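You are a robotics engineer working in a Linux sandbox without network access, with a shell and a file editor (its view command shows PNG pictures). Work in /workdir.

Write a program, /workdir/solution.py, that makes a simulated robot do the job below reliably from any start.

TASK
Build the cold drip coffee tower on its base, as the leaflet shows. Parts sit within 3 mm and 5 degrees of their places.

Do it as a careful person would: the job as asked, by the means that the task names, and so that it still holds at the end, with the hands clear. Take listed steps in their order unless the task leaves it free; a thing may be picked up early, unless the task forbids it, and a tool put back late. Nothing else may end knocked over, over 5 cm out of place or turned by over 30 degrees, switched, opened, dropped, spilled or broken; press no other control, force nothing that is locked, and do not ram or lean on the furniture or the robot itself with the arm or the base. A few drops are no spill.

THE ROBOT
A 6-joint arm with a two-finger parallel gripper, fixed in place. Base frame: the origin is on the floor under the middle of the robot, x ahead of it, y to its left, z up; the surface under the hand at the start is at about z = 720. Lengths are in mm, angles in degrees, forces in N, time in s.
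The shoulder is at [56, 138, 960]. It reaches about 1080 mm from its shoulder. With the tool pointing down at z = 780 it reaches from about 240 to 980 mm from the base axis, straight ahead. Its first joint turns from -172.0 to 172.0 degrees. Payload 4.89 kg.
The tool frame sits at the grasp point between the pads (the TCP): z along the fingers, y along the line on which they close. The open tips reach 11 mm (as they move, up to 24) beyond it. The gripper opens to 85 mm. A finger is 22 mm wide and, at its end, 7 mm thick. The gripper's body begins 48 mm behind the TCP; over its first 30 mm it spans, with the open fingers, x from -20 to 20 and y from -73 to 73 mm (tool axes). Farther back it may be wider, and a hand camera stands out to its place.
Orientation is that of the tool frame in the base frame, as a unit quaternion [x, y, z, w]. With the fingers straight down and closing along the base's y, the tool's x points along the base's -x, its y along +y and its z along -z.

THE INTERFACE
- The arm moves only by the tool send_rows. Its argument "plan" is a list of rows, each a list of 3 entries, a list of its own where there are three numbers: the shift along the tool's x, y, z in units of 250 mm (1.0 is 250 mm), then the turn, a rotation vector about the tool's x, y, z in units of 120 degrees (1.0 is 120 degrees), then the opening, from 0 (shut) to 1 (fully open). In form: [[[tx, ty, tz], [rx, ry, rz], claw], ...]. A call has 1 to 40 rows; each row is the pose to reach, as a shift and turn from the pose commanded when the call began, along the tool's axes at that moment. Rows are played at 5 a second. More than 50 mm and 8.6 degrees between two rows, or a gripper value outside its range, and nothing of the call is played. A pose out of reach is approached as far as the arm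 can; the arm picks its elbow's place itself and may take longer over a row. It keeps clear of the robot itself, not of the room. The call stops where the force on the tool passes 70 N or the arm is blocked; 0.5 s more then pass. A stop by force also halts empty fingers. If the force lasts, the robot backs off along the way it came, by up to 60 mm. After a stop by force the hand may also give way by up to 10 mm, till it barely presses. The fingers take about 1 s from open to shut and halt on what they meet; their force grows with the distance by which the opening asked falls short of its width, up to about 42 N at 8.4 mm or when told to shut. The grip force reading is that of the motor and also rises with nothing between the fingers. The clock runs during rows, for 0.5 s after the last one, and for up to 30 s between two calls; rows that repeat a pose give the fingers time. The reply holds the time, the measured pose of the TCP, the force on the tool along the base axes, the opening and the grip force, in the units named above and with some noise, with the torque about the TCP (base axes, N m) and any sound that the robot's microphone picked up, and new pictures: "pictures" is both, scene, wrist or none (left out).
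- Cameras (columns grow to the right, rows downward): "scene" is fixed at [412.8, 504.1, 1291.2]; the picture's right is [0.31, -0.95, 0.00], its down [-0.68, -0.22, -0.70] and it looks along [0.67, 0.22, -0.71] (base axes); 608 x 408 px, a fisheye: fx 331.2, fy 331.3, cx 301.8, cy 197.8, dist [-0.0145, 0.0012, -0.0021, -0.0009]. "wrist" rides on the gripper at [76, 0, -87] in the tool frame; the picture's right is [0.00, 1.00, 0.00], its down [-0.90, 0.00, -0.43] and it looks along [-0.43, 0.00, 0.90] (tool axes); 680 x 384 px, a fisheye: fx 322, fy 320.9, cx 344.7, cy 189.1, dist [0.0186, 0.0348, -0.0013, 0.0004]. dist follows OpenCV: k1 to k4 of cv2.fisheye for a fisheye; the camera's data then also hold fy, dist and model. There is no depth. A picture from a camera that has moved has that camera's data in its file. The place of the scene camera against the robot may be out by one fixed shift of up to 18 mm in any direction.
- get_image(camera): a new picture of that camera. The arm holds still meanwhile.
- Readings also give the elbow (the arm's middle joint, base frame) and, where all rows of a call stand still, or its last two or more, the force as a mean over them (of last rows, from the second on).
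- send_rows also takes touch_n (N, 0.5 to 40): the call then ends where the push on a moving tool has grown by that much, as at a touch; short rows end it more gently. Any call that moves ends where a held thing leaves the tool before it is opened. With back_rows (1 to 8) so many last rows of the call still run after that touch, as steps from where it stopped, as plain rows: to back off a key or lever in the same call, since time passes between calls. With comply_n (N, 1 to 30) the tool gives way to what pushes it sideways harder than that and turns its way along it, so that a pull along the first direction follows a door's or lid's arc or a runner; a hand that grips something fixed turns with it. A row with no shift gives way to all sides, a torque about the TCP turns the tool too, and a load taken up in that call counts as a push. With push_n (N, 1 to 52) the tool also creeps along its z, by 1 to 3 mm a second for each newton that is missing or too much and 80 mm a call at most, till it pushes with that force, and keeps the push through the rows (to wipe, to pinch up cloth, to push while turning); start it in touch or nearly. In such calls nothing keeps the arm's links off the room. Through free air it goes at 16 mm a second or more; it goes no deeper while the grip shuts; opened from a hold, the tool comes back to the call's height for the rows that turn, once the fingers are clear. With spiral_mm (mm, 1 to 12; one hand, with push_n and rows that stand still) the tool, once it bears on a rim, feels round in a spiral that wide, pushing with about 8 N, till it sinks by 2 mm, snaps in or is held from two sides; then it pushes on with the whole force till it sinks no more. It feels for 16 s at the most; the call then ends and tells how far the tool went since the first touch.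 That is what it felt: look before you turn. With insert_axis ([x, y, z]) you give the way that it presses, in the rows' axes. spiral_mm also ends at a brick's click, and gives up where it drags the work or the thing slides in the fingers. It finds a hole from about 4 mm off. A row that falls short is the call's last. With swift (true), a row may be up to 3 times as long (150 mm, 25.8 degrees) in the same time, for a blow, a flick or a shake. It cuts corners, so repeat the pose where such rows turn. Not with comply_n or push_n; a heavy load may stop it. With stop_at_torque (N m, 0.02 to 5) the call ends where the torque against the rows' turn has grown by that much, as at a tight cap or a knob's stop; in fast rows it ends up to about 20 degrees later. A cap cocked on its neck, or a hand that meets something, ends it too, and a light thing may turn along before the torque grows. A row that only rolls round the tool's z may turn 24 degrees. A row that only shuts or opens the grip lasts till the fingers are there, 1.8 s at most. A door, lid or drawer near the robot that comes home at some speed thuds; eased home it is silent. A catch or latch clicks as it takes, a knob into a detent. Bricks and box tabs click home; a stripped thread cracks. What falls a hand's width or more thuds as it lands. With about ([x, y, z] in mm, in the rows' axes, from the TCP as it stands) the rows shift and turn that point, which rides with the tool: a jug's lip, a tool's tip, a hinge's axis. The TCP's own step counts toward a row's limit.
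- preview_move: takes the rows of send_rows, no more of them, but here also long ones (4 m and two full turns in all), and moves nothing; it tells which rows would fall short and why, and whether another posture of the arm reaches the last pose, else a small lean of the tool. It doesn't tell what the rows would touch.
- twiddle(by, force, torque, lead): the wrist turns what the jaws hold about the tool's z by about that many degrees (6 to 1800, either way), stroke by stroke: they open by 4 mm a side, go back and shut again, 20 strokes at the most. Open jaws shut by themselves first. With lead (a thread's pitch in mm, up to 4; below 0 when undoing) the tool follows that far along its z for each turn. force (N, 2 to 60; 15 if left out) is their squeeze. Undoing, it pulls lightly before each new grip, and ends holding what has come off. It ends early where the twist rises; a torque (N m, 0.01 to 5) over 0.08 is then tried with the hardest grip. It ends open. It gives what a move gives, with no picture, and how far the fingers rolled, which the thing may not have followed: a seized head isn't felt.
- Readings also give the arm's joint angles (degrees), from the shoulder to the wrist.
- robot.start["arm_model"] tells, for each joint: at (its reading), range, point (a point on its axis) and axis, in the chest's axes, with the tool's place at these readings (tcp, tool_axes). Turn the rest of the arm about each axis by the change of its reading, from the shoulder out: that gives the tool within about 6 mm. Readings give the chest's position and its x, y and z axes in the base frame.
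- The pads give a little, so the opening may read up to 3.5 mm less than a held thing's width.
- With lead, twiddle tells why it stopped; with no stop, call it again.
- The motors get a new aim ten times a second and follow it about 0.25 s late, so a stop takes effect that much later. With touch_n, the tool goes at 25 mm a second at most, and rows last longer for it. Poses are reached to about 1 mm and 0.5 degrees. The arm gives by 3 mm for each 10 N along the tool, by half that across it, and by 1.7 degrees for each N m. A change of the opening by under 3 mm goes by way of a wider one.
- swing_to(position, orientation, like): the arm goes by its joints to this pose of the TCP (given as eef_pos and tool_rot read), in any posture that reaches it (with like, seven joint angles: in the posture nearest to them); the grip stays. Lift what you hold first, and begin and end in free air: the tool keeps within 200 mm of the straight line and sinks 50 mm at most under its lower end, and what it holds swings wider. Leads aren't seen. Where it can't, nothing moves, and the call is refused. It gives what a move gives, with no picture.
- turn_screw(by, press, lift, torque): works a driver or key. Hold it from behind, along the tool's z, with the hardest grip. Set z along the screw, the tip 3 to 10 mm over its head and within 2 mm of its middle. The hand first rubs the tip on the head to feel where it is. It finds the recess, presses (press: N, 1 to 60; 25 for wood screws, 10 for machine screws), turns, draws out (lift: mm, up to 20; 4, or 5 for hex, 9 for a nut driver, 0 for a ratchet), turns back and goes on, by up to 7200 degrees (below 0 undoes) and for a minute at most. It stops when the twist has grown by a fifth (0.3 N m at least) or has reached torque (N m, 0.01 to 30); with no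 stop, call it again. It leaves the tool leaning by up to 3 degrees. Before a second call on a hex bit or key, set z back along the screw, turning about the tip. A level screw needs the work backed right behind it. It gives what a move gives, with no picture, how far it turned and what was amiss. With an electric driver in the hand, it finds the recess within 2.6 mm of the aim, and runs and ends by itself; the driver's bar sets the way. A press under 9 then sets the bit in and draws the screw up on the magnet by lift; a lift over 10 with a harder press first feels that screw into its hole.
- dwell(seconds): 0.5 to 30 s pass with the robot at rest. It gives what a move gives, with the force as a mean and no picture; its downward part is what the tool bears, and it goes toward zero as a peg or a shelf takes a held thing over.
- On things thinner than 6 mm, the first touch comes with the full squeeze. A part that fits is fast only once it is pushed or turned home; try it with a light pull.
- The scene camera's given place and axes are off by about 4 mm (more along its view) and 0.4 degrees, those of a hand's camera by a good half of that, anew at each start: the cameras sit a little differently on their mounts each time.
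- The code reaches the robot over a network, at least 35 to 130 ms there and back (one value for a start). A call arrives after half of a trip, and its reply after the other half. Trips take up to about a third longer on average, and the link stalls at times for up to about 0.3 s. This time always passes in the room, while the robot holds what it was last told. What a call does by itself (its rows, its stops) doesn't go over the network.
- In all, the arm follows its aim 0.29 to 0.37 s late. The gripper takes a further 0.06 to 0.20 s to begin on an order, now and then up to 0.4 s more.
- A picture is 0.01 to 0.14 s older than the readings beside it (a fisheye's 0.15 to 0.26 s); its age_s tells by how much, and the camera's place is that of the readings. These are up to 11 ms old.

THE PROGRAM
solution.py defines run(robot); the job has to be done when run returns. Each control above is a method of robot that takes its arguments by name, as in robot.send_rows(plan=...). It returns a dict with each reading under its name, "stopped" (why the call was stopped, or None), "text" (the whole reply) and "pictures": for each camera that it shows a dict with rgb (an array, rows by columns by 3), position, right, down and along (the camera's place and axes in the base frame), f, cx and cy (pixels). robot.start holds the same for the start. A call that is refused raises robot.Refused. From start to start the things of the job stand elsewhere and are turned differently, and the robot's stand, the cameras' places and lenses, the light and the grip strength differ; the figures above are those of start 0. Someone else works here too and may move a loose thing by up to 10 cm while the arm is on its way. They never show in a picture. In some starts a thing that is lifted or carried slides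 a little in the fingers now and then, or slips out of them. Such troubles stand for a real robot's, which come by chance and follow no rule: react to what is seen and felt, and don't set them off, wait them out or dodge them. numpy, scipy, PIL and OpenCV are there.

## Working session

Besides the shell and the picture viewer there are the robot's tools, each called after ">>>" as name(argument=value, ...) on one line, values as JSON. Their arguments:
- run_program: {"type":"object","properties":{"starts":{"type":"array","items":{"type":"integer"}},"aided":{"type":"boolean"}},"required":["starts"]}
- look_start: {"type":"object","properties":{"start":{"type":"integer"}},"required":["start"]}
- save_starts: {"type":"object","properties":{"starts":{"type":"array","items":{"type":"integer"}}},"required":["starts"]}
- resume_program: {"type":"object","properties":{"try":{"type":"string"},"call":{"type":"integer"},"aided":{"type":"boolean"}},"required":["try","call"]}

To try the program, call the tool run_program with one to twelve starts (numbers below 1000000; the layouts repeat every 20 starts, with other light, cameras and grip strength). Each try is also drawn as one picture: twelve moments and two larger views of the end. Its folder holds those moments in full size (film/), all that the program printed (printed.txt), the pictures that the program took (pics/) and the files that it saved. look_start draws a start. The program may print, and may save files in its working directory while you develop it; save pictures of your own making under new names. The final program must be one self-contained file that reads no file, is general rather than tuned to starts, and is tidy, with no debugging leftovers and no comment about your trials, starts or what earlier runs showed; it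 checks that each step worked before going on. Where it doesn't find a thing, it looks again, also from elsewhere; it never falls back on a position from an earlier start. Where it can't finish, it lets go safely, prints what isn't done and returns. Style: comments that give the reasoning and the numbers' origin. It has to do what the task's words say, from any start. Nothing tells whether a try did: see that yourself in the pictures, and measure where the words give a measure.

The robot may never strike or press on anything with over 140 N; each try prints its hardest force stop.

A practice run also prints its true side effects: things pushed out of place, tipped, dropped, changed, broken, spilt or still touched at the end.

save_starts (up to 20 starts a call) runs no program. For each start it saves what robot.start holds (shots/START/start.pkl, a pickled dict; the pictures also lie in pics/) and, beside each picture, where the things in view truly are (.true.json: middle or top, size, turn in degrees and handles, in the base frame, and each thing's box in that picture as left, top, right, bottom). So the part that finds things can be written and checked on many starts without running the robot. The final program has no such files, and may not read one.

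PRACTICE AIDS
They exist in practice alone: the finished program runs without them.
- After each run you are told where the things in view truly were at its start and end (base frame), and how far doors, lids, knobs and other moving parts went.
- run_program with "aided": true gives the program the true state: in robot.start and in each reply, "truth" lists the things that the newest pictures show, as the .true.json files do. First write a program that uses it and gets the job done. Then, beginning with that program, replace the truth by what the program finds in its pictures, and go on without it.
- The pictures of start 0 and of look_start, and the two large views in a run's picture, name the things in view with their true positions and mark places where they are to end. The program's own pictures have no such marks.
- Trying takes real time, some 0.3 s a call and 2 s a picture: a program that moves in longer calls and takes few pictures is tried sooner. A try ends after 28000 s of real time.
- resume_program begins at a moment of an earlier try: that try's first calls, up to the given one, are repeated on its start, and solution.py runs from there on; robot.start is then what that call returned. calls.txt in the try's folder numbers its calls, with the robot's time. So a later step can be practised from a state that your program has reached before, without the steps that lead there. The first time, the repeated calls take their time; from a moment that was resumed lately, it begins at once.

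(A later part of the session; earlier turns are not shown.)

>>> run_program(starts=[50,51,53,57], aided=true)

```text
start 50: the program ran to its end; ended at 186 s after 97 calls; force stops 0; side effects: none; picture: runs/012_start50/film.png
truly, at the start (base frame, mm): tower base middle [464.0, 304.0, 737.0], turned -45.0 degrees; pale post middle [247.0, 475.0, 786.0], turned -45.0 degrees; pale post middle [320.0, 475.0, 786.0], turned -45.0 degrees; pale post middle [320.0, 548.0, 786.0], turned -45.0 degrees; pale post middle [394.0, 548.0, 786.0], turned -45.0 degrees; holed deck middle [590.0, 422.0, 737.0], turned -45.0 degrees; dark post middle [283.0, 438.0, 786.0], turned -45.0 degrees; dark post middle [283.0, 511.0, 786.0], turned -45.0 degrees; dark post middle [357.0, 511.0, 786.0], turned -45.0 degrees; dark post middle [357.0, 585.0, 786.0], turned -45.0 degrees; holed deck middle [700.0, 312.0, 737.0], turned -45.0 degrees; catch glass middle [600.0, 251.0, 753.0], turned 95.0 degrees; cork ring middle [584.0, 41.0, 727.0], turned 36.0 degrees; coffee chamber middle [282.0, 294.0, 758.0], turned 23.0 degrees; drip spreader middle [395.0, 457.0, 740.0], turned -147.0 degrees; water reservoir middle [448.0, 103.0, 757.0], turned 123.0 degrees
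truly, at the end (base frame, mm): tower base middle [464.0, 304.0, 737.0], turned -45.0 degrees; pale post middle [247.0, 475.0, 786.0], turned -45.0 degrees; pale post middle [320.0, 475.0, 786.0], turned -45.0 degrees; pale post middle [320.0, 548.0, 786.0], turned -45.0 degrees; pale post middle [394.0, 548.0, 786.0], turned -45.0 degrees; holed deck middle [591.0, 422.0, 737.0], turned -45.0 degrees; dark post middle [283.0, 438.0, 786.0], turned -45.0 degrees; dark post middle [283.0, 511.0, 786.0], turned -45.0 degrees; dark post middle [357.0, 511.0, 786.0], turned -45.0 degrees; dark post middle [357.0, 585.0, 786.0], turned -45.0 degrees; holed deck middle [700.0, 312.0, 737.0], turned -45.0 degrees; catch glass middle [600.0, 251.0, 753.0], turned 95.0 degrees; coffee chamber middle [282.0, 294.0, 758.0], turned 23.0 degrees; drip spreader middle [395.0, 457.0, 740.0], turned -147.0 degrees; water reservoir middle [448.0, 103.0, 757.0], turned 123.0 degrees; drip valve middle [461.0, 635.0, 732.0], turned -69.0 degrees
 990, in take_stock
    self.measure(self.base, self.look_down(self.base.pose[:3, 3] + 125 * UP, (90, -90)))
                            ~~~~~~~~~~~~~~^^^^^^^^^^^^^^^^^^^^^^^^^^^^^^^^^^^^^^^^^^^^^
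  File "solution.py", line 931, in look_down
    return [self.look_from(pose(point, down(ahead + yaw))) for yaw in turns]
            ~~~~~~~~~~~~~~^^^^^^^^^^^^^^^^^^^^^^^^^^^^^^^^
  File "solution.py", line 925, in look_from
    self.travel(next((t for t in options if self.room([t]) > 15), tool))
    ~~~~~~~~~~~^^^^^^^^^^^^^^^^^^^^^^^^^^^^^^^^^^^^^^^^^^^^^^^^^^^^^^^^^
  File "solution.py", line 908, in travel
    raise Setback('the arm has no free way')
<run_path>.Setback: the arm has no free way

start 51: the program ran to its end; ended at 826 s after 464 calls; force stops 0; side effects: none; picture: runs/012_start51/film.png
truly, at the start (base frame, mm): tower base middle [627.0, 356.0, 737.0], turned -40.0 degrees; pale post middle [377.0, 550.0, 786.0], turned -58.0 degrees; pale post middle [449.0, 533.0, 786.0], turned -58.0 degrees; pale post middle [466.0, 605.0, 786.0], turned -58.0 degrees; pale post middle [537.0, 588.0, 786.0], turned -58.0 degrees; holed deck middle [675.0, 543.0, 737.0], turned -41.0 degrees; dark post middle [405.0, 506.0, 786.0], turned -58.0 degrees; dark post middle [421.0, 578.0, 786.0], turned -58.0 degrees; dark post middle [493.0, 561.0, 786.0], turned -58.0 degrees; dark post middle [510.0, 632.0, 786.0], turned -58.0 degrees; holed deck middle [793.0, 441.0, 737.0], turned -41.0 degrees; catch glass middle [694.0, 118.0, 753.0], turned -165.0 degrees; cork ring middle [477.0, 279.0, 727.0], turned -39.0 degrees; coffee chamber middle [376.0, 387.0, 758.0], turned -72.0 degrees; drip spreader middle [490.0, 411.0, 740.0], turned -28.0 degrees; water reservoir middle [540.0, 137.0, 757.0], turned 163.0 degrees
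truly, at the end (base frame, mm): tower base middle [627.0, 356.0, 737.0], turned -40.0 degrees; pale post middle [614.0, 419.0, 797.0], turned -105.0 degrees; pale post middle [562.0, 357.0, 797.0], turned -105.0 degrees; holed deck middle [627.0, 356.0, 834.0], turned -40.0 degrees; dark post middle [614.0, 419.0, 896.0], turned -75.0 degrees; dark post middle [563.0, 358.0, 896.0], turned -75.0 degrees; holed deck middle [627.0, 355.0, 944.0], turned -40.0 degrees; catch glass middle [628.0, 355.0, 767.0], turned -150.0 degrees; coffee chamber middle [626.0, 356.0, 863.0], turned -91.0 degrees; drip spreader middle [627.0, 356.0, 894.0], turned -43.0 degrees; water reservoir middle [627.0, 355.0, 974.0], turned 178.0 degrees; drip valve middle [572.0, 693.0, 737.0], turned 128.0 degrees; walnut lid middle [839.0, 314.0, 734.0], turned 151.0 degrees; pump head middle [447.0, 716.0, 732.0], turned -45.0 degrees; peg board middle [481.0, 584.0, 736.0], turned -58.0 degrees; pump head middle [387.0, 656.0, 732.0], turned -45.0 degrees
valve: it is not where it was
valve: it is not where it was
valve: it is not where it was
valve: it is not where it was
valve: it is not where it was
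valve: it is not where it was
: real_run(spy)
         ~~~~~~~~^^^^^
  File "solution.py", line 1355, in run
    Builder(robot).build()
    ~~~~~~~~~~~~~~~~~~~~^^
  File "solution.py", line 1343, in build
    self.fit(VALVE, Seat([reservoir], (0, 0, 17 - 25), 25))
    ~~~~~~~~^^^^^^^^^^^^^^^^^^^^^^^^^^^^^^^^^^^^^^^^^^^^^^^
  File "solution.py", line 1418, in dev_fit
    return real_fit(self, shape, seat)
  File "solution.py", line 1325, in fit
    self.bring(part, Seat([self.socket], (0, 0, 33 - 25), 20))
    ~~~~~~~~~~^^^^^^^^^^^^^^^^^^^^^^^^^^^^^^^^^^^^^^^^^^^^^^^^
  File "solution.py", line 1319, in bring
    raise Setback(f'the {part.shape.name} could not be fitted')
<run_path>.Setback: the valve could not be fitted

start 53: the program ran to its end; ended at 881 s after 640 calls; force stops 0; side effects: none; picture: runs/012_start53/film.png
truly, at the start (base frame, mm): tower base middle [489.0, 274.0, 737.0], turned -47.0 degrees; pale post middle [185.0, 371.0, 786.0], turned -60.0 degrees; pale post middle [256.0, 352.0, 786.0], turned -60.0 degrees; pale post middle [275.0, 423.0, 786.0], turned -60.0 degrees; pale post middle [346.0, 404.0, 786.0], turned -60.0 degrees; holed deck middle [546.0, 416.0, 737.0], turned -45.0 degrees; dark post middle [211.0, 326.0, 786.0], turned -60.0 degrees; dark post middle [230.0, 397.0, 786.0], turned -60.0 degrees; dark post middle [301.0, 378.0, 786.0], turned -60.0 degrees; dark post middle [320.0, 449.0, 786.0], turned -60.0 degrees; holed deck middle [656.0, 305.0, 737.0], turned -45.0 degrees; catch glass middle [483.0, 76.0, 753.0], turned 164.0 degrees; cork ring middle [558.0, 29.0, 727.0], turned -136.0 degrees; coffee chamber middle [375.0, 220.0, 758.0], turned 126.0 degrees; drip spreader middle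 [424.0, 137.0, 740.0], turned 14.0 degrees; water reservoir middle [733.0, 208.0, 757.0], turned -158.0 degrees
truly, at the end (base frame, mm): tower base middle [489.0, 274.0, 737.0], turned -47.0 degrees; pale post middle [257.0, 351.0, 786.0], turned -61.0 degrees; pale post middle [277.0, 422.0, 786.0], turned -61.0 degrees; pale post middle [425.0, 283.0, 797.0], turned -120.0 degrees; holed deck middle [546.0, 416.0, 737.0], turned -45.0 degrees; dark post middle [211.0, 326.0, 786.0], turned -61.0 degrees; dark post middle [231.0, 396.0, 786.0], turned -61.0 degrees; dark post middle [302.0, 377.0, 786.0], turned -61.0 degrees; dark post middle [269.0, 512.0, 729.0], turned 147.0 degrees; holed deck middle [656.0, 305.0, 737.0], turned -45.0 degrees; catch glass middle [489.0, 273.0, 767.0], turned -166.0 degrees; cork ring middle [487.0, 270.0, 807.0], turned -107.0 degrees; coffee chamber middle [375.0, 220.0, 758.0], turned 126.0 degrees; drip spreader middle [424.0, 137.0, 740.0], turned 14.0 degrees; water reservoir middle [733.0, 208.0, 757.0], turned -158.0 degrees; drip valve middle [449.0, 567.0, 729.0], turned 126.0 degrees
pale post: it does not go in
pale post: it is not where it was
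pale post: it is nowhere to be seen
pale post: it is nowhere to be seen
pale post: it is nowhere to be seen
pale post: it is nowhere to be seen
ne 1441, in run
    try: real_run(spy)
         ~~~~~~~~^^^^^
  File "solution.py", line 1355, in run
    Builder(robot).build()
    ~~~~~~~~~~~~~~~~~~~~^^
  File "solution.py", line 1336, in build
    pale = [self.fit(PALE_POST, Seat([base], (*corner, BASE_TOP), 14)) for corner in CORNERS]
            ~~~~~~~~^^^^^^^^^^^^^^^^^^^^^^^^^^^^^^^^^^^^^^^^^^^^^^^^^^
  File "solution.py", line 1418, in dev_fit
    return real_fit(self, shape, seat)
  File "solution.py", line 1326, in fit
    self.bring(part, seat)
    ~~~~~~~~~~^^^^^^^^^^^^
  File "solution.py", line 1319, in bring
    raise Setback(f'the {part.shape.name} could not be fitted')
<run_path>.Setback: the pale post could not be fitted

start 57: the program ran to its end; ended at 2017 s after 1468 calls; force stops 0; side effects: none; picture: runs/012_start57/film.png
truly, at the start (base frame, mm): tower base middle [735.0, 283.0, 737.0], turned -45.0 degrees; pale post middle [489.0, 401.0, 786.0], turned -47.0 degrees; pale post middle [563.0, 399.0, 786.0], turned -47.0 degrees; pale post middle [565.0, 472.0, 786.0], turned -47.0 degrees; pale post middle [639.0, 470.0, 786.0], turned -47.0 degrees; holed deck middle [796.0, 432.0, 737.0], turned -46.0 degrees; dark post middle [525.0, 363.0, 786.0], turned -47.0 degrees; dark post middle [527.0, 437.0, 786.0], turned -47.0 degrees; dark post middle [601.0, 434.0, 786.0], turned -47.0 degrees; dark post middle [603.0, 508.0, 786.0], turned -47.0 degrees; holed deck middle [905.0, 320.0, 737.0], turned -46.0 degrees; catch glass middle [719.0, 28.0, 753.0], turned 67.0 degrees; cork ring middle [849.0, 17.0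, 727.0], turned 69.0 degrees; coffee chamber middle [668.0, 401.0, 758.0], turned 35.0 degrees; drip spreader middle [575.0, 277.0, 740.0], turned -78.0 degrees; water reservoir middle [555.0, 141.0, 757.0], turned -84.0 degrees
truly, at the end (base frame, mm): tower base middle [735.0, 282.0, 737.0], turned -45.0 degrees; pale post middle [728.0, 341.0, 798.0], turned 11.0 degrees; pale post middle [799.0, 270.0, 798.0], turned -34.0 degrees; pale post middle [671.0, 284.0, 798.0], turned -34.0 degrees; holed deck middle [735.0, 274.0, 835.0], turned -45.0 degrees; dark post middle [799.0, 253.0, 897.0], turned -67.0 degrees; dark post middle [728.0, 323.0, 897.0], turned -67.0 degrees; dark post middle [742.0, 196.0, 897.0], turned -67.0 degrees; dark post middle [671.0, 267.0, 897.0], turned -67.0 degrees; holed deck middle [735.0, 248.0, 946.0], turned 135.0 degrees; catch glass middle [735.0, 283.0, 767.0], turned 97.0 degrees; cork ring middle [736.0, 284.0, 801.0], turned 98.0 degrees; coffee chamber middle [735.0, 274.0, 864.0], turned 50.0 degrees; drip spreader middle [734.0, 275.0, 895.0], turned -78.0 degrees; water reservoir middle [735.0, 247.0, 976.0], turned -66.0 degrees; drip valve middle [658.0, 525.0, 767.0], turned -71.0 degrees
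valve: the arm did not get there (out of reach)
valve: it slipped out of the fingers
valve: it does not go in
valve: it does not go in
valve: it does not go in
valve: it does not go in
valve: it does not go in
valve: it does not go in
(most recent call last):
  File "solution.py", line 1441, in run
    try: real_run(spy)
         ~~~~~~~~^^^^^
  File "solution.py", line 1355, in run
    Builder(robot).build()
    ~~~~~~~~~~~~~~~~~~~~^^
  File "solution.py", line 1343, in build
    self.fit(VALVE, Seat([reservoir], (0, 0, 17 - 25), 25))
    ~~~~~~~~^^^^^^^^^^^^^^^^^^^^^^^^^^^^^^^^^^^^^^^^^^^^^^^
  File "solution.py", line 1418, in dev_fit
    return real_fit(self, shape, seat)
  File "solution.py", line 1326, in fit
    self.bring(part, seat)
    ~~~~~~~~~~^^^^^^^^^^^^
  File "solution.py", line 1319, in bring
    raise Setback(f'the {part.shape.name} could not be fitted')
<run_path>.Setback: the valve could not be fitted
```

```bash
cd /workdir && cat > lg.sh <<'E'
#!/bin/sh
# lg.sh run_dir [pattern]
grep -E "${2:-.}" runs/$1/log.txt | sed -E 's/ +/ /g; s/\[ /[/g; s/ \]/]/g; s/([0-9])\.([] ,])/\1\2/g; s/-0([] ,])/0\1/g; s/ tilt 0$//' | cut -c1-${3:-170}
E
chmod +x lg.sh; for s in 50 51 53 57; do echo == $s; ./lg.sh 012_start$s 'kit|leaflet|table|calib|found|posts|pump|PREVIEW|fit rack' 250 | head -24; done
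```

```text
== 50
[33 v7] kit [58.2 65.9 83.1 80.2]
[33 v7] leaflet [-74 12.5 0 0 0 0] 0.77
[73 v13] table -0.40
[73 v13] calib [-1.3 1.8 -1.1 0.1 -0.3 0.1]
[73 v13] kit [63.2 69.6 88.1 88.1]
[73 v13] leaflet [-78 12.5 0 0 0 0] 0.76
[85 v16] fit rack 3 0.87 moved [0.4 -0.2 0] [0 0 0.1] 
[85 v16] posts [-12.4 -11 -9.7 -9.2 15.5 16.1 16.9 18]
[85 v16] found drip spreader 0.83 [395.2 456.8] ERR [0.2 -0.2 -0.4]
[85 v16] found cork ring 0.80 [584.5 41.2] ERR [0.5 0.2 0.4]
[85 v16] found catch glass 0.74 [600.2 251.1] ERR [0.2 0.1 0]
[85 v16] found reservoir 0.72 [448.2 102.5] ERR [0.2 -0.5 0]
[85 v16] found lid 0.71 [728.2 170.2] 
[85 v16] found coffee chamber 0.62 [282 293.7] ERR [0 -0.3 0]
[85 v16] found valve 0.31 [497.5 649.7] 
[85 v16] pump 0.61 [-104.8 -100.3]
[85 v16] pump 0.61 [-104.8 -15.6]
[85 v16] pump 0.57 [-104.8 68.9]
[90 v17] PREVIEW would fall short: row 33 (row 33: joint 6 at its end (1 is at the shoulder); short by 1.0 mm and 95.0 degrees; another posture of the arm reaches the last pose)
[91 v17] PREVIEW would fall short: row 34, 35 (row 34: joint 6 at its end (1 is at the shoulder); short by 1.0 mm and 95.0 degrees; another posture of the arm reaches the last pose)
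[92 v17] PREVIEW would fall short: row 35, 36, 37 (row 35: joint 6 at its end (1 is at the shoulder); short by 1.0 mm and 95.0 degrees; another posture of the arm reaches the last pose)
[93 v17] PREVIEW would fall short: row 36, 37, 38, 39 (row 36: joint 6 at its end (1 is at the shoulder); short by 1.0 mm and 95.0 degrees; another posture of the arm reaches the last pose)
[94 v17] PREVIEW would fall short: row 19, 20, 21 (row 19: joint 6 at its end (1 is at the shoulder); short by 2.0 mm and 94.0 degrees; another posture of the arm reaches the last pose)
[95 v17] PREVIEW would fall short: row 20, 21, 22, 23 (row 20: joint 6 at its end (1 is at the shoulder); short by 2.0 mm and 94.0 degrees; another posture of the arm reaches the last pose)
== 51
[22 v7] kit [38.2 58.5 60.6 54.3]
[22 v7] leaflet [18 17.5 0 0 0 -4] 0.63
[44 v13] table -0.40
[44 v13] calib [-3.7 0.9 2.7 0 -0.2 -0.3]
[44 v13] kit [60 69.3 85.9 85.5]
[44 v13] leaflet [14 17.5 0 0 0 -4] 0.72
[53 v16] fit rack 3 0.84 moved [0.2 -0.2 0] [0 0 0.1] 
[53 v16] posts [-13 -12.1 -10.2 -10.2 14.2 14.3 14.8 17.8]
[53 v16] found drip spreader 0.82 [490 410.5] ERR [0 -0.5 -0.4]
[53 v16] found cork ring 0.74 [477 278.8] ERR [0 -0.2 0.4]
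[53 v16] found lid 0.70 [839.5 313.7] 
[53 v16] found catch glass 0.69 [693.5 118.1] ERR [-0.5 0.1 0]
[53 v16] found reservoir 0.68 [539.4 136.4] ERR [-0.6 -0.6 0]
[53 v16] found coffee chamber 0.53 [375.2 386.8] ERR [-0.8 -0.2 0]
[53 v16] found valve 0.37 [540.3 674.4] 
[53 v16] pump 0.61 [-94.2 -111.6]
[53 v16] pump 0.53 [-113.2 -28.9]
[53 v16] pump 0.51 [-131.7 54.2]
== 53
[30 v7] kit [58.1 58.9 79.5 76.9]
[30 v7] leaflet [-10 5 0 0 0 0] 0.76
[67 v13] table -0.30
[67 v13] calib [-0.5 -1.9 -2.8 -0.2 -0.2 0.1]
[67 v13] kit [61.2 63.8 85.2 83.4]
[67 v13] leaflet [-10 5 0 0 0 0] 0.75
[79 v16] fit rack 3 0.43 moved [3.1 4.9 0] [0 0 -0.2] 
[79 v16] posts [-4.2 -2.7 -2.4 -1.4 -0.6 -0.1 1.7 1.9]
[79 v16] found cork ring 0.79 [556.1 24.8] ERR [-1.9 -4.2 0.4]
[79 v16] found reservoir 0.67 [730.8 203.9] ERR [-2.2 -4.1 0]
[79 v16] found lid 0.66 [607.6 115.1] 
[79 v16] found drip spreader 0.64 [422.3 133.3] ERR [-1.7 -3.7 -0.4]
[79 v16] found catch glass 0.63 [480.6 71.9] ERR [-2.4 -4.1 0]
[79 v16] found coffee chamber 0.49 [374.1 216.1] ERR [-0.9 -3.9 0]
[79 v16] found valve 0.34 [418.7 541.6] 
[79 v16] pump 0.57 [-141.9 109.3]
[79 v16] pump 0.40 [-119.6 26.2]
[79 v16] pump 0.35 [-98.2 -56.5]
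== 57
[29 v7] kit [43.7 57.1 71.3 65.5]
[29 v7] leaflet [-14 12.5 0 0 0 1] 0.82
[63 v13] table -0.60
[63 v13] calib [1.4 -2.3 -2.2 0 -0.3 -0.2]
[63 v13] kit [62.5 70.1 88.1 84.4]
[63 v13] leaflet [-18 12.5 0 0 0 0] 0.75
[72 v16] fit rack 3 0.87 moved [0.4 -0.4 0] [0 0 0] 
[72 v16] posts [-11.4 -8.9 -8 -7.1 18 19.6 20.7 23.4]
[72 v16] found drip spreader 0.79 [575.1 277.5] ERR [0.1 0.5 -0.4]
[72 v16] found catch glass 0.68 [719 27.7] ERR [0 -0.3 0]
[72 v16] found reservoir 0.68 [555.3 140.7] ERR [0.3 -0.3 0]
[72 v16] found lid 0.68 [822.1 163.8] 
[72 v16] found cork ring 0.68 [849.1 17.2] ERR [0.1 0.2 0.4]
[72 v16] found coffee chamber 0.55 [668.1 400.7] ERR [0.1 -0.3 0]
[72 v16] found valve 0.44 [506.1 499.2] 
[72 v16] pump 0.67 [-131.7 11.7]
[72 v16] pump 0.63 [-129.6 -72.8]
[72 v16] pump 0.60 [-134 96.6]
```

```bash
cd /workdir && ls && wc -l src/*.py && cat src/a_head.py src/b_parts.py
```

```text
__pycache__
ba.py
build.sh
det.py
dimfit.py
dims.py
dv.py
ed.py
fake.py
fakev.py
geo.py
lg.sh
lib.py
lib0.py
m2.py
maps.py
meas.py
mont.py
o0.txt
o1.txt
pics
resume.py
runs
shots
sol_old.py
solution.py
src
src_v1
start0
t1.py
t10.py
t11.py
t12.py
t13.py
t14.py
t15.py
t2.py
t3.py
t4.py
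t5.py
t6.py
t7.py
t8.py
t9.py
tr.py
v
   77 src/a_head.py
  163 src/b_parts.py
  318 src/c_vision.py
  169 src/d_arm.py
  628 src/e_task.py
   89 src/z_dev.py
 1444 total
"""Build the cold drip tower, in the leaflet's order, with the wrist camera and touch.

Lengths are in mm and angles in degrees. A pose is a 4x4 matrix in the base frame.
A part's own frame has its origin in the middle of its foot and z up its axis.
"""
from collections import namedtuple
from itertools import dropwhile, islice, product

import cv2
import numpy as np
from scipy.fft import fft2, ifft2
from scipy.spatial.transform import Rotation

UP = np.array([0.0, 0.0, 1.0])


# ---------------------------------------------------------------- poses

def turn(axis, degrees):
    """Rotation matrix about 'x', 'y' or 'z'."""
    return Rotation.from_euler(axis, degrees, degrees=True).as_matrix()


def spin(vector):
    """Rotation matrix of a rotation vector."""
    return Rotation.from_rotvec(vector, degrees=True).as_matrix()


def rotvec(matrix):
    return Rotation.from_matrix(matrix[:3, :3]).as_rotvec(degrees=True)


def pose(position=(0, 0, 0), rotation=np.eye(3)):
    matrix = np.eye(4)
    matrix[:3, :3], matrix[:3, 3] = rotation, position
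    return matrix


def inverse(matrix):
    return pose(-matrix[:3, :3].T @ matrix[:3, 3], matrix[:3, :3].T)


def apply(matrix, points):
    return np.asarray(points, float) @ matrix[:3, :3].T + matrix[:3, 3]


def shifted(matrix, shift):
    """The same pose, moved along the base's axes."""
    return pose(matrix[:3, 3] + shift, matrix[:3, :3])


def unit(vector):
    return vector / (np.linalg.norm(vector, axis=-1, keepdims=True) + 1e-9)


def heading(vector):
    return np.degrees(np.arctan2(vector[1], vector[0]))


def angle_between(a, b):
    return np.degrees(np.arccos(np.clip(unit(a) @ unit(b), -1, 1)))


def wrap(degrees, period=360):
    return (degrees + period / 2) % period - period / 2


def apart(a, b):
    """Distance between two poses, seen from above."""
    return np.linalg.norm(a[:2, 3] - b[:2, 3])


def down(yaw, pitch=0):
    """Tool axes with the fingers down. The camera looks toward yaw; a pitch below 0
    leans the fingers that way too."""
    return turn('z', yaw) @ np.diag([-1.0, 1.0, -1.0]) @ turn('y', pitch)



# ---------------------------------------------------------------- shapes

def black(red, blue):
    return (red < 1.5 * blue + 5) & (red < 150)  # even in the shade, wood is twice as red as blue


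def brassy(red, blue):
    return red > 1.5 * blue + 10


class Shape:
    """A thing as the camera and the hand meet it: its edges, and the solids that it fills."""

    def __init__(self, name, clear=False, marks=()):
        self.name, self.clear = name, clear  # clear: of glass, so its far edges show too
        self.marks = marks  # colours at heights on its axis, where the outline alone would mislead
        self.points, self.tangents = np.zeros((0, 3)), np.zeros((0, 3))
        self.walls = []
        self.solids = np.zeros((0, 7))  # x, y, half length, half width, radius, bottom, top

    def trace(self, points, tangents):
        self.points = np.vstack([self.points, points])
        self.tangents = np.vstack([self.tangents, tangents])
        return self

    def line(self, start, end, count):
        way = np.subtract(end, start)
        return self.trace(start + way * np.linspace(0.06, 0.94, count)[:, None], np.tile(unit(way), (count, 1)))

    def ring(self, radius, z, x=0, y=0):
        count = int(8 + 1.5 * radius)
        a = np.arange(count) * 2 * np.pi / count
        return self.trace(np.c_[x + radius * np.cos(a), y + radius * np.sin(a), np.full(count, z)],
                          np.c_[-np.sin(a), np.cos(a), np.zeros(count)])

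    def fill(self, bottom, top, radius=0, half=(0, 0), x=0, y=0):
        self.solids = np.vstack([self.solids, (x, y, *half, radius, bottom, top)])
        return self

    def rod(self, radius, bottom, top, x=0, y=0):
        """An upright cylinder; the sides of its outline depend on where it is seen from."""
        self.walls.append((x, y, radius, bottom, top))
        return self.fill(bottom, top, radius, x=x, y=y)

    def pin(self, bottom, top, x=0, y=0):
        """A brass pin with a small chamfer."""
        return self.rod(3.9, bottom, top - 1.5, x, y).ring(2.9, top, x, y).fill(top - 1.5, top, 2.9, x=x, y=y)

    def board(self, half, bottom, top):
        corners = np.array([(half[0] * a, half[1] * b, top) for a, b in ((1, 1), (-1, 1), (-1, -1), (1, -1))])
        for start, end in zip(corners, np.roll(corners, -1, 0)):
            self.line(start, end, 16)
        return self.fill(bottom, top, half=half)

    def edges(self, eye):
        """Points on the edges that show from the eye, and their tangents (all in the own frame)."""
        points, tangents = [self.points], [self.tangents]
        for x, y, radius, bottom, top in self.walls:
            towards = eye[:2] - (x, y)
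            if np.hypot(*towards) > radius + 0.15 * abs(eye[2] - top):  # else seen end on
                z = np.linspace(bottom, top, int(4 + (top - bottom) / 6))[1:-1]
                for side in (1, -1):
                    a = np.arctan2(*towards[::-1]) + side * np.arccos(radius / np.hypot(*towards))
                    points.append(np.c_[np.tile((x + radius * np.cos(a), y + radius * np.sin(a)), (len(z), 1)), z])
                    tangents.append(np.tile(UP, (len(z), 1)))
        points, tangents = np.vstack(points), np.vstack(tangents)
        showing = np.full(len(points), True) if self.clear else ~self.hides(eye, points, -0.3)
        return points[showing], tangents[showing]

    def girth(self):
        """How far the thing reaches out from its axis."""
        return np.hypot(*self.points[:, :2].T).max()

    def middle(self):
        return np.array([0, 0, self.solids[:, 6].max() / 2])

    def hull(self):
        """Points round the top and the bottom of each solid."""
        a = np.arange(12) * np.pi / 6
        spokes = np.c_[np.cos(a), np.sin(a)]
        return np.array([(*((x, y) + radius * s + np.clip(2 * s, -1, 1) * (hx, hy)), z)
                         for x, y, hx, hy, radius, *levels in self.solids for z in levels for s in spokes])

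    def beside(self, flat):
        """Signed distance from each solid's footprint; flat is points x solids x 2."""
        d = np.abs(flat - self.solids[:, :2]) - self.solids[:, 2:4]
        return np.linalg.norm(np.maximum(d, 0), axis=-1) + np.minimum(d.max(-1), 0) - self.solids[:, 4]

    def distance(self, points):
        """Signed distance of points (own frame) from the nearest solid."""
        flat = self.beside(points[:, None, :2])
        tall = np.maximum(self.solids[:, 5] - points[:, 2:], points[:, 2:] - self.solids[:, 6])
        outside = np.hypot(np.maximum(flat, 0), np.maximum(tall, 0))
        return (outside + np.minimum(np.maximum(flat, tall), 0)).min(1)

    def hides(self, eye, points, grow):
        """Which sight lines pass through the solids, these grown by so many mm."""
        start, way = points[:, None], (eye - points)[:, None] + 1e-9
        levels = [(self.solids[:, k] + g - start[..., 2]) / way[..., 2] for k, g in ((5, -grow), (6, grow))]
        first, last = np.clip(np.minimum(*levels), 0, 1), np.clip(np.maximum(*levels), 0, 1)
        nearest = ((self.solids[:, :2] - start[..., :2]) * way[..., :2]).sum(-1) / (way[..., :2] ** 2).sum(-1)
        gap = np.min([self.beside(start[..., :2] + way[..., :2] * t[..., None])
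                      for t in (first, np.clip(nearest, first, last), last)], 0)
        return ((gap < grow) & (last > first)).any(1)


class Thing:
    """A shape and where it is believed to be."""

    def __init__(self, shape, place):
        self.shape, self.pose = shape, place

    def distance(self, points):
        return self.shape.distance(apply(inverse(self.pose), points))

    def hides(self, eye, points):
        local = inverse(self.pose)
        return self.shape.hides(apply(local, eye), apply(local, points), 1.5)


# The kit's sizes, measured in close wrist pictures and by touch.
CORNERS = [(50, 40), (-50, 40), (-50, -40), (50, -40)]  # pins of the base, holes of a deck
BASE_TOP, RECESS_FLOOR, RACK_TOP, RAIL_TOP = 21, 14, 10, 12
RACK_SLOTS = [(x, y) for y in (-105.5, -53.5, -1.5, 50.5) for x in (-26, 26)]
RACK_SOCKET = (0, 104.5)

BASE = Shape('base').board((73.8, 63.85), 0, BASE_TOP).fill(0, 19, half=(75, 65)).ring(29.7, BASE_TOP - 0.3)
DECK = Shape('deck').board((62.5, 52.5), 0, 10).ring(17.4, 10)
for corner in CORNERS:
    BASE.pin(BASE_TOP, 35, *corner)
    DECK.ring(4.65, 10, *corner)
GLASS = (Shape('catch glass', clear=True).rod(28.5, 0, 66)
         .ring(28.4, 65.6).ring(25.9, 66).ring(25.6, 5.3).ring(28.2, 0.3))
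CORK = Shape('cork ring').rod(29.3, 7, 14.7).fill(0, 7, 25).ring(29.3, 14.7).ring(11, 14.7).ring(29.4, 7)
CHAMBER = (Shape('coffee chamber', clear=True).rod(26, 14, 76).fill(0, 14, 16.5)
           .ring(26.1, 75.5).ring(23.35, 76).ring(22.65, 49.2).ring(26, 15))
SPREADER = Shape('drip spreader').fill(0, 3, 21.8).rod(4.8, 3, 39.2).ring(21.8, 3).ring(4.2, 39.2).ring(4.75, 3)
RESERVOIR = (Shape('reservoir', clear=True).rod(31, 13, 74).fill(0, 13, 16.5)
             .ring(30.8, 74).ring(28.3, 74).ring(28, 17).ring(30.85, 13.7).ring(5.55, 17))
LID = (Shape('lid').fill(0, 5, 27.3).fill(5, 10.1, 32).rod(8.6, 15, 26.8)
       .ring(32, 10.1).ring(8.5, 26.8))
VALVE = (Shape('valve', marks=((black, 68), (brassy, 18)))
         .rod(4.7, 8, 25).rod(9.8, 25, 27.5).rod(2.25, 27.5, 61).rod(7.3, 61, 74)
         .fill(0, 8, 2).ring(9.75, 25).ring(9.6, 27.5).ring(7, 61).ring(7.1, 74))
PALE_POST = Shape('pale post').rod(8.3, 0, 88).ring(8.3, 0).ring(8.3, 88).pin(88, 112)
DARK_POST = Shape('dark post').rod(8.3, 0, 100).ring(8.3, 0).ring(8.3, 100).pin(100, 113)
SOCKET = Shape('valve socket').rod(13.5, RACK_TOP, 33).ring(13.5, 33).ring(5.8, 33)
RACK = Shape('rack').board((45, 127), 0, RACK_TOP)
FULL_RACK = Shape('rack of posts').board((45, 127), 0, RACK_TOP).ring(13.5, 33, *RACK_SOCKET).ring(5.8, 33, *RACK_SOCKET)
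for slot in RACK_SLOTS:  # pale and dark posts alike, to find the rack by
    FULL_RACK.rod(8.3, RACK_TOP, 104, *slot).ring(8.3, RACK_TOP, *slot).pin(110, 122, *slot).ring(3.9, 120, *slot)
    RACK.fill(RACK_TOP, 24, 4, x=slot[0], y=slot[1])
RAILS = Shape('rails').fill(0, RAIL_TOP, half=(135, 4), y=25).fill(0, RAIL_TOP, half=(135, 4), y=-25)
# Our leaflet, the next kit's to its left, and the window sill in the gap; z runs up the sheets.
LEAFLETS = (Shape('leaflets', clear=True).fill(0, 320, half=(210, 40), y=40)
            .fill(0, 320, half=(215, 40), x=-615, y=40).fill(0, 320, half=(100, 10), x=-305, y=80)
            .line((-210, 0, 1), (210, 0, 1), 14).line((-210, 0, 0), (-210, 0, 280), 11).line((210, 0, 0), (210, 0, 280), 11))
PUMP = (Shape('pump head', marks=((black, 24),))  # of the next kit, which stands beside the rack
        .rod(12.5, 0, 25).ring(12.5, 24).fill(0, 25, half=(13, 3), x=25)
        .line((13, 3, 21), (35, 3, 21), 8).line((13, -3, 21), (35, -3, 21), 8))
TOWER = Shape('tower').fill(0, 232, half=(62.5, 52.5)).fill(232, 290, 31)  # as it will stand
```

```bash
cd /workdir && cat src/c_vision.py
```

```text
# ---------------------------------------------------------------- the wrist camera

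def tip_reach(width):
    """How far the fingertips stand beyond the TCP (measured by touching the table)."""
    return np.interp(width, [0, 10, 25, 40, 55, 70, 85], [23.8, 24.2, 23.8, 22.5, 19.8, 16.1, 11.1])


def reading_pose(reply):
    return pose(reply['eef_pos'], Rotation.from_quat(reply['tool_rot']).as_matrix())


def picture_pose(picture):
    axes = np.array([picture['right'], picture['down'], picture['along']], float).T
    return pose(picture['position'], Rotation.from_matrix(axes).as_matrix())


class Camera:
    """The wrist camera's lens, and its mount on the tool: as given, and as calibrated."""

    def __init__(self, start):
        picture = start['pictures']['wrist']
        self.focal = np.array([picture['f'], picture['fy']])
        self.centre = np.array([picture['cx'], picture['cy']])
        self.dist, self.size = picture['dist'], picture['rgb'].shape[:2]
        self.given = inverse(reading_pose(start)) @ picture_pose(picture)
        self.correct(np.zeros(6))

    def correct(self, error):
        self.error, self.masks = np.array(error), {}
        self.mount = pose(self.given[:3, 3] + error[:3], spin(error[3:]) @ self.given[:3, :3])

    def project(self, points, eye):
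        """Pixels of points for the camera at the pose eye (OpenCV's fisheye model)."""
        q = (points - eye[:3, 3]) @ eye[:3, :3]
        side = np.hypot(q[..., 0], q[..., 1]) + 1e-9
        theta = np.minimum(np.arctan2(side, q[..., 2]), 1.4)  # far outside the picture already
        bent = theta * (1 + theta ** 2 * np.polyval(self.dist[::-1], theta ** 2))
        return q[..., :2] * (bent / side)[..., None] * self.focal + self.centre

    def mask(self, width):
        """1 where the picture shows the room, 0 at its border, dark corners and the fingers."""
        width = round(width)
        if width not in self.masks:
            mask = np.zeros(self.size, np.float32)
            cv2.circle(mask, tuple(self.centre.astype(int).tolist()), int(1.12 * self.focal[0]), 1, -1)
            mask[:5] = mask[-5:] = mask[:, :5] = mask[:, -5:] = 0
            tip, pad = tip_reach(width), width / 2
            finger = [(11, pad, tip - 2), (11, pad + 7, tip - 2), (11, pad + 12, tip - 11),
                      (11, pad + 12, tip - 45), (11, pad, tip - 45)]
            knuckle = [(14, pad, tip - 39), (14, pad + 33, tip - 43), (18, 5, -68), (18, 76, -68)]
            for side, section in product((1, -1), (finger, knuckle)):
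                corners = np.array([(x * s, y * side, z) for x, y, z in section for s in (1, -1)])
                between = (corners[:, None] + corners[None]).reshape(-1, 3) / 2  # the lens bends edges
                hull = cv2.convexHull(np.round(self.project(between, self.mount)).astype(np.int32))
                cv2.fillConvexPoly(mask, hull, 0)
                cv2.polylines(mask, [hull], True, 0, 7)
            self.masks[width] = mask
        return self.masks[width]


class Sight:
    """What the camera can see from a pose of the tool, past the fingers and the known things."""

    def __init__(self, camera, tool, width, things):
        self.camera, self.tool, self.free = camera, tool, camera.mask(width)
        self.screen(things)

    def screen(self, things):
        """Take these things, where they now are, for what hides the rest."""
        self.screens = {thing: Thing(thing.shape, thing.pose) for thing in things}

    @property
    def eye(self):
        return self.tool @ self.camera.mount

    def project(self, points):
        return self.camera.project(points, self.eye)

    def sees(self, points, apart_from=()):
        if len(points) == 0:
            return np.zeros(0, bool)
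        free = sample(self.free, self.project(points)[None])[0] > 0.99
        for thing, screen in self.screens.items():
            if thing not in apart_from and free.any():
                free[free] = ~screen.hides(self.eye[:3, 3], points[free])
        return free

    def edges(self, shape, place, apart_from=()):
        """Edge points (own frame) of a shape at this place that should show, and the edges'
        normals in the picture."""
        points, tangents = shape.edges(apply(inverse(place), self.eye[:3, 3]))
        showing = self.sees(apply(place, points), apart_from)
        points, tangents = points[showing], tangents[showing]
        along = unit(self.project(apply(place, points + 0.1 * tangents)) - self.project(apply(place, points)))
        return points, along[:, ::-1] * (1, -1)


class View(Sight):
    """A picture that was taken."""

    def __init__(self, camera, reply, things=()):
        picture = reply['pictures']['wrist']
        # The picture's axes carry one digit more than the tool's quaternion.
        tool = pose(reply['eef_pos'], picture_pose(picture)[:3, :3] @ camera.given[:3, :3].T)
        super().__init__(camera, tool, reply['width'], [t for t in things if not t.shape.clear])
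        self.image = cv2.GaussianBlur(picture['rgb'].astype(np.float32), (0, 0), 0.7)
        directions = edge_directions(self.image, EDGE)
        self.directions = np.dstack([directions.real, directions.imag]).astype(np.float32)


def sample(layer, pixels):
    pixels = pixels.astype(np.float32)
    return cv2.remap(layer, pixels[..., 0], pixels[..., 1], cv2.INTER_LINEAR)


# ---------------------------------------------------------------- finding shapes

EDGE = 2.5  # grey levels per pixel that count as half an edge; grain and wood stay below it


def edge_directions(image, half_edge):
    """Each pixel's edge as strength * exp(2i * direction); the strength saturates at 1."""
    gx, gy = (cv2.Sobel(image, -1, a, 1 - a, scale=1 / 8) for a in (1, 0))
    xx, yy, xy = (gx * gx).mean(2), (gy * gy).mean(2), (gx * gy).mean(2)
    return (xx - yy + 2j * xy) / (xx + yy + half_edge ** 2)


class Chart:
    """The edges of several views, drawn on level planes over a window (x0, y0, x1, y1).
    Edges that truly lie at a plane's height fall on each other there; all others scatter."""

    def __init__(self, views, window, step, rim):
        self.views, self.window, self.step, self.spectra = views, window, step, {}
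        sizes = [cv2.getOptimalDFTSize(int((window[k + 2] - window[k] + 2 * rim) / step)) for k in (0, 1)]
        self.xs, self.ys = (window[k] - rim + step * np.arange(sizes[k]) for k in (0, 1))

    def drawn(self, z):
        """For each view: its picture on the plane, the cells' weights, and its pixels per cell."""
        # The mapping is smooth, so every fourth cell is projected and the rest filled in.
        coarse = np.stack(np.meshgrid(self.xs[::4], self.ys[::4], z), -1)[:, :, 0]
        cells = np.meshgrid(*(np.arange(len(v), dtype=np.float32) / 4 for v in (self.xs, self.ys)))
        for view in self.views:
            distance = np.linalg.norm(coarse - view.eye[:3, 3], axis=-1, keepdims=True)
            layers = np.dstack([view.project(coarse), view.camera.focal[0] / distance]).astype(np.float32)
            layers = cv2.remap(layers, *cells, cv2.INTER_LINEAR, borderMode=cv2.BORDER_REPLICATE)
            pixels, per_mm = layers[..., :2], layers[..., 2]
            weight = cv2.erode(sample(view.free, pixels), np.ones((3, 3))) * np.minimum(per_mm, 1) ** 2
            yield sample(view.image, pixels), weight, per_mm * self.step

    def blend(self, z, feature):
        """The views' weighted mean of a feature; one distant view alone is weak evidence."""
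        total, seen = 0, 0.4
        for image, weight, scale in self.drawn(z):
            total, seen = total + weight * feature(image, scale), seen + weight
        return total / seen

    def spectrum(self, z):
        if z not in self.spectra:
            self.spectra[z] = fft2(self.blend(z, lambda image, scale: edge_directions(image, EDGE * np.minimum(scale, 1.5))))
        return self.spectra[z]

    def matches(self, shape, rest, yaws, count):
        """The best places, 25 mm apart or more, for a shape that rests in the pose `rest`
        but for a level shift and a turn by one of the yaws."""
        points, tangents = shape.edges(apply(inverse(rest), rest[:3, 3] + 5000 * UP))
        points, tangents = apply(rest, points), tangents @ rest[:3, :3].T
        level = np.abs(tangents[:, 2]) < 0.7
        points, tangents = points[level], tangents[level]
        heights = np.round(points[:, 2] / 3) * 3  # near heights share a plane
        marks = [(apply(rest, z * UP), colour) for colour, z in shape.marks]
        marks = [(at, self.blend(at[2], lambda image, _: colour(image[..., 0], image[..., 2]))) for at, colour in marks]
        size = len(self.ys), len(self.xs)
        best, best_yaw = np.full(size, -1, np.float32), np.zeros(size)
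        for yaw in yaws:
            cells = (points @ turn('z', yaw).T)[:, :2] / self.step
            phase = -np.exp(2j * np.radians(heading(tangents.T) + yaw))
            total = 0
            for z in np.unique(heights):
                kernel, here = np.zeros(size, np.complex64), heights == z
                for corner in ((0, 0), (0, 1), (1, 0), (1, 1)):
                    cell = np.floor(cells[here]).astype(int) + corner
                    np.add.at(kernel, (cell[:, 1], cell[:, 0]), (1 - np.abs(cells[here] - cell)).prod(1) * phase[here])
                total = total + self.spectrum(z) * np.conj(fft2(kernel))
            score = ifft2(total).real
            for at, share in marks:
                score *= np.roll(share, -np.round((turn('z', yaw) @ at)[1::-1] / self.step).astype(int), (0, 1))
            best_yaw[score > best] = yaw
            best = np.maximum(best, score)
        x, y = np.meshgrid(self.xs, self.ys)
        best[(x < self.window[0]) | (y < self.window[1]) | (x > self.window[2]) | (y > self.window[3])] = 0
        places = []
        while len(places) < count and best.max() > 0:
            k = np.unravel_index(best.argmax(), size)
            places.append(pose((x[k], y[k], 0), turn('z', best_yaw[k])) @ rest)
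            best[np.hypot(x - x[k], y - y[k]) < 25] = 0
        return places


def nudged(place, change, frame):
    """A pose after a shift and a turn (six numbers) along and about the axes of a frame."""
    return frame @ pose(change[:3], spin(change[3:])) @ inverse(frame) @ place


def edge_pixels(view, pixels, normals, reach):
    """Follow each normal to the nearest clear edge within reach (pixels).
    Gives the offsets along the normals, and which of them found one."""
    steps = np.arange(-reach - 1, reach + 1.01, 0.25)
    profile = sample(view.image, pixels[:, None] + steps[:, None] * normals[:, None])
    slope = np.sqrt(((profile[:, 4:] - profile[:, :-4]) ** 2).mean(2))
    before, here, after, steps = slope[:, :-4], slope[:, 2:-2], slope[:, 4:], steps[4:-4]
    peak = (here >= slope[:, 1:-3]) & (here >= slope[:, 3:-1]) & (here > EDGE)
    merit = peak * here / (here + 4 * EDGE) * np.exp(-0.5 * (steps / reach) ** 2)
    pick = np.arange(len(pixels)), merit.argmax(1)
    bend = np.minimum(before[pick] - 2 * here[pick] + after[pick], -1e-3)
    return steps[pick[1]] + 0.25 * np.clip((before[pick] - after[pick]) / bend, -1, 1), peak[pick]


def sightings(views, shape, place, reach, apart_from):
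    """For each view: the edge points that were found, their pixels and normals."""
    found = []
    for view in views:
        points, normals = view.edges(shape, place, apart_from)
        if len(points):
            pixels = view.project(apply(place, points))
            offsets, clear = edge_pixels(view, pixels, normals, reach)
            found.append((view, points[clear], (pixels + offsets[:, None] * normals)[clear], normals[clear]))
    return found


def misfit(found, place):
    """How far, in pixels, the found edges lie from those of the shape at this place."""
    return np.concatenate([np.zeros(0)] + [((view.project(apply(place, points)) - pixels) * normals).sum(1)
                                           for view, points, pixels, normals in found])


def settle(misfits, x, reach, worth):
    """Gauss-Newton steps on x, which counts in units of its prior spread; outliers fade out.
    Neighbouring points share their errors, so all weigh as `worth` points good to 0.3 pixels."""
    for _ in range(3):
        error = misfits(x)
        slopes = np.array([misfits(x + d) - error for d in 1e-3 * np.eye(len(x))]) / 1e-3
        weighted = slopes * worth / max(len(error), worth) / 0.3 ** 2 / (1 + (error / (0.3 * reach)) ** 2)
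        x = x - np.linalg.solve(weighted @ slopes.T + np.eye(len(x)), weighted @ error + x)
    return x


def refine(views, shape, place, spread, frame=None, start=None, apart_from=()):
    """Pull a pose onto the edges, beginning at the change `start` (as in nudged). spread says
    how far the pose may be out, along and about the axes of the frame, by default its own."""
    frame = place if frame is None else frame
    free = np.flatnonzero(spread)
    scale = np.diag(spread)[free]

    def fitted(x):
        # Light and background shift an outline by some 0.2 mm in or out; that is no sign of depth.
        swell = 1 + x[-1] * 0.2 / shape.girth()
        return nudged(place, x[:-1] @ scale, frame) @ np.diag([swell, swell, 1, 1])

    x = np.append(np.zeros(len(free)) if start is None else start[free] / np.take(spread, free), 0)
    for reach in (3, 2, 1.5):
        found = sightings(views, shape, nudged(place, x[:-1] @ scale, frame), reach, apart_from)
        x = settle(lambda x: misfit(found, fitted(x)), x, reach, 40)
    return nudged(place, x[:-1] @ scale, frame)


def agreement(views, shape, place, apart_from=(), moves=None):
    """How well (at most 1) the pictures' edges follow the shape's at this place; with moves
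    (base frame), after each of these instead, and with some slack for a coarse grid."""
    places = place[None] if moves is None else moves @ place
    total, count = np.zeros(len(places)), 0
    for view in views:
        points, normals = view.edges(shape, place, apart_from)
        if len(points):
            pixels = view.project(np.einsum('pij,nj->pni', places[:, :3, :3], points) + places[:, None, :3, 3])
            field = view.directions if moves is None else cv2.GaussianBlur(view.directions, (0, 0), 1.2)
            seen, wanted = sample(field, pixels), (normals[:, 0] + 1j * normals[:, 1]) ** 2
            total += seen[..., 0] @ wanted.real + seen[..., 1] @ wanted.imag
            count += len(points)
    total /= count + 10  # a few points in sight prove little
    return total[0] if moves is None else total


def search(views, shape, place, grid, frame=None, apart_from=()):
    """The best change (as in nudged) on a grid, which maps some of the six to (from, to, step)."""
    frame = place if frame is None else frame
    axes = [np.arange(grid[k][0], grid[k][1] + 1e-6, grid[k][2]) if k in grid else [0] for k in range(6)]
    changes = np.stack(np.meshgrid(*axes, indexing='ij'), -1).reshape(-1, 6)
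    moves = np.tile(np.eye(4), (len(changes), 1, 1))
    moves[:, :3, :3], moves[:, :3, 3] = spin(changes[:, 3:]), changes[:, :3]
    return changes[agreement(views, shape, place, apart_from, frame @ moves @ inverse(frame)).argmax()]


def follow(views, thing, place, frame, small, large, grid):
    """Fit a thing that is most likely within the small spread of this place, but may have
    been shifted by the large one. Gives the agreement and the pose."""
    start = search(views, thing.shape, place, grid, frame, [thing])
    fits = [refine(views, thing.shape, place, small, frame, None, [thing]),
            refine(views, thing.shape, place, large, frame, start, [thing])]
    kept, moved = (agreement(views, thing.shape, fit, [thing]) for fit in fits)
    note_follow(views, thing, place, frame, fits, kept, moved)  # DEV
    return (moved, fits[1]) if moved > kept + 0.08 else (kept, fits[0])


def calibrate(camera, views, things):
    """Correct the camera's mount so that level things of known height agree in all the views."""
    def places(x):
        camera.correct(x[:6] * (3, 3, 4, 0.3, 0.3, 0.3))  # the mount's spread, as specified
        return [t.pose @ pose((5 * dx, 5 * dy, 0), turn('z', 3 * yaw))
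                for t, (dx, dy, yaw) in zip(things, x[6:].reshape(-1, 3))]

    x = np.zeros(6 + 3 * len(things))
    for reach in (12, 9, 6, 4, 3, 2, 1.5):
        found = [sightings(views, t.shape, place, reach, [t]) for t, place in zip(things, places(x))]
        x = settle(lambda x: np.concatenate([*map(misfit, found, places(x))]), x, reach, 400)
    for thing, place in zip(things, places(x)):
        thing.pose = place
```

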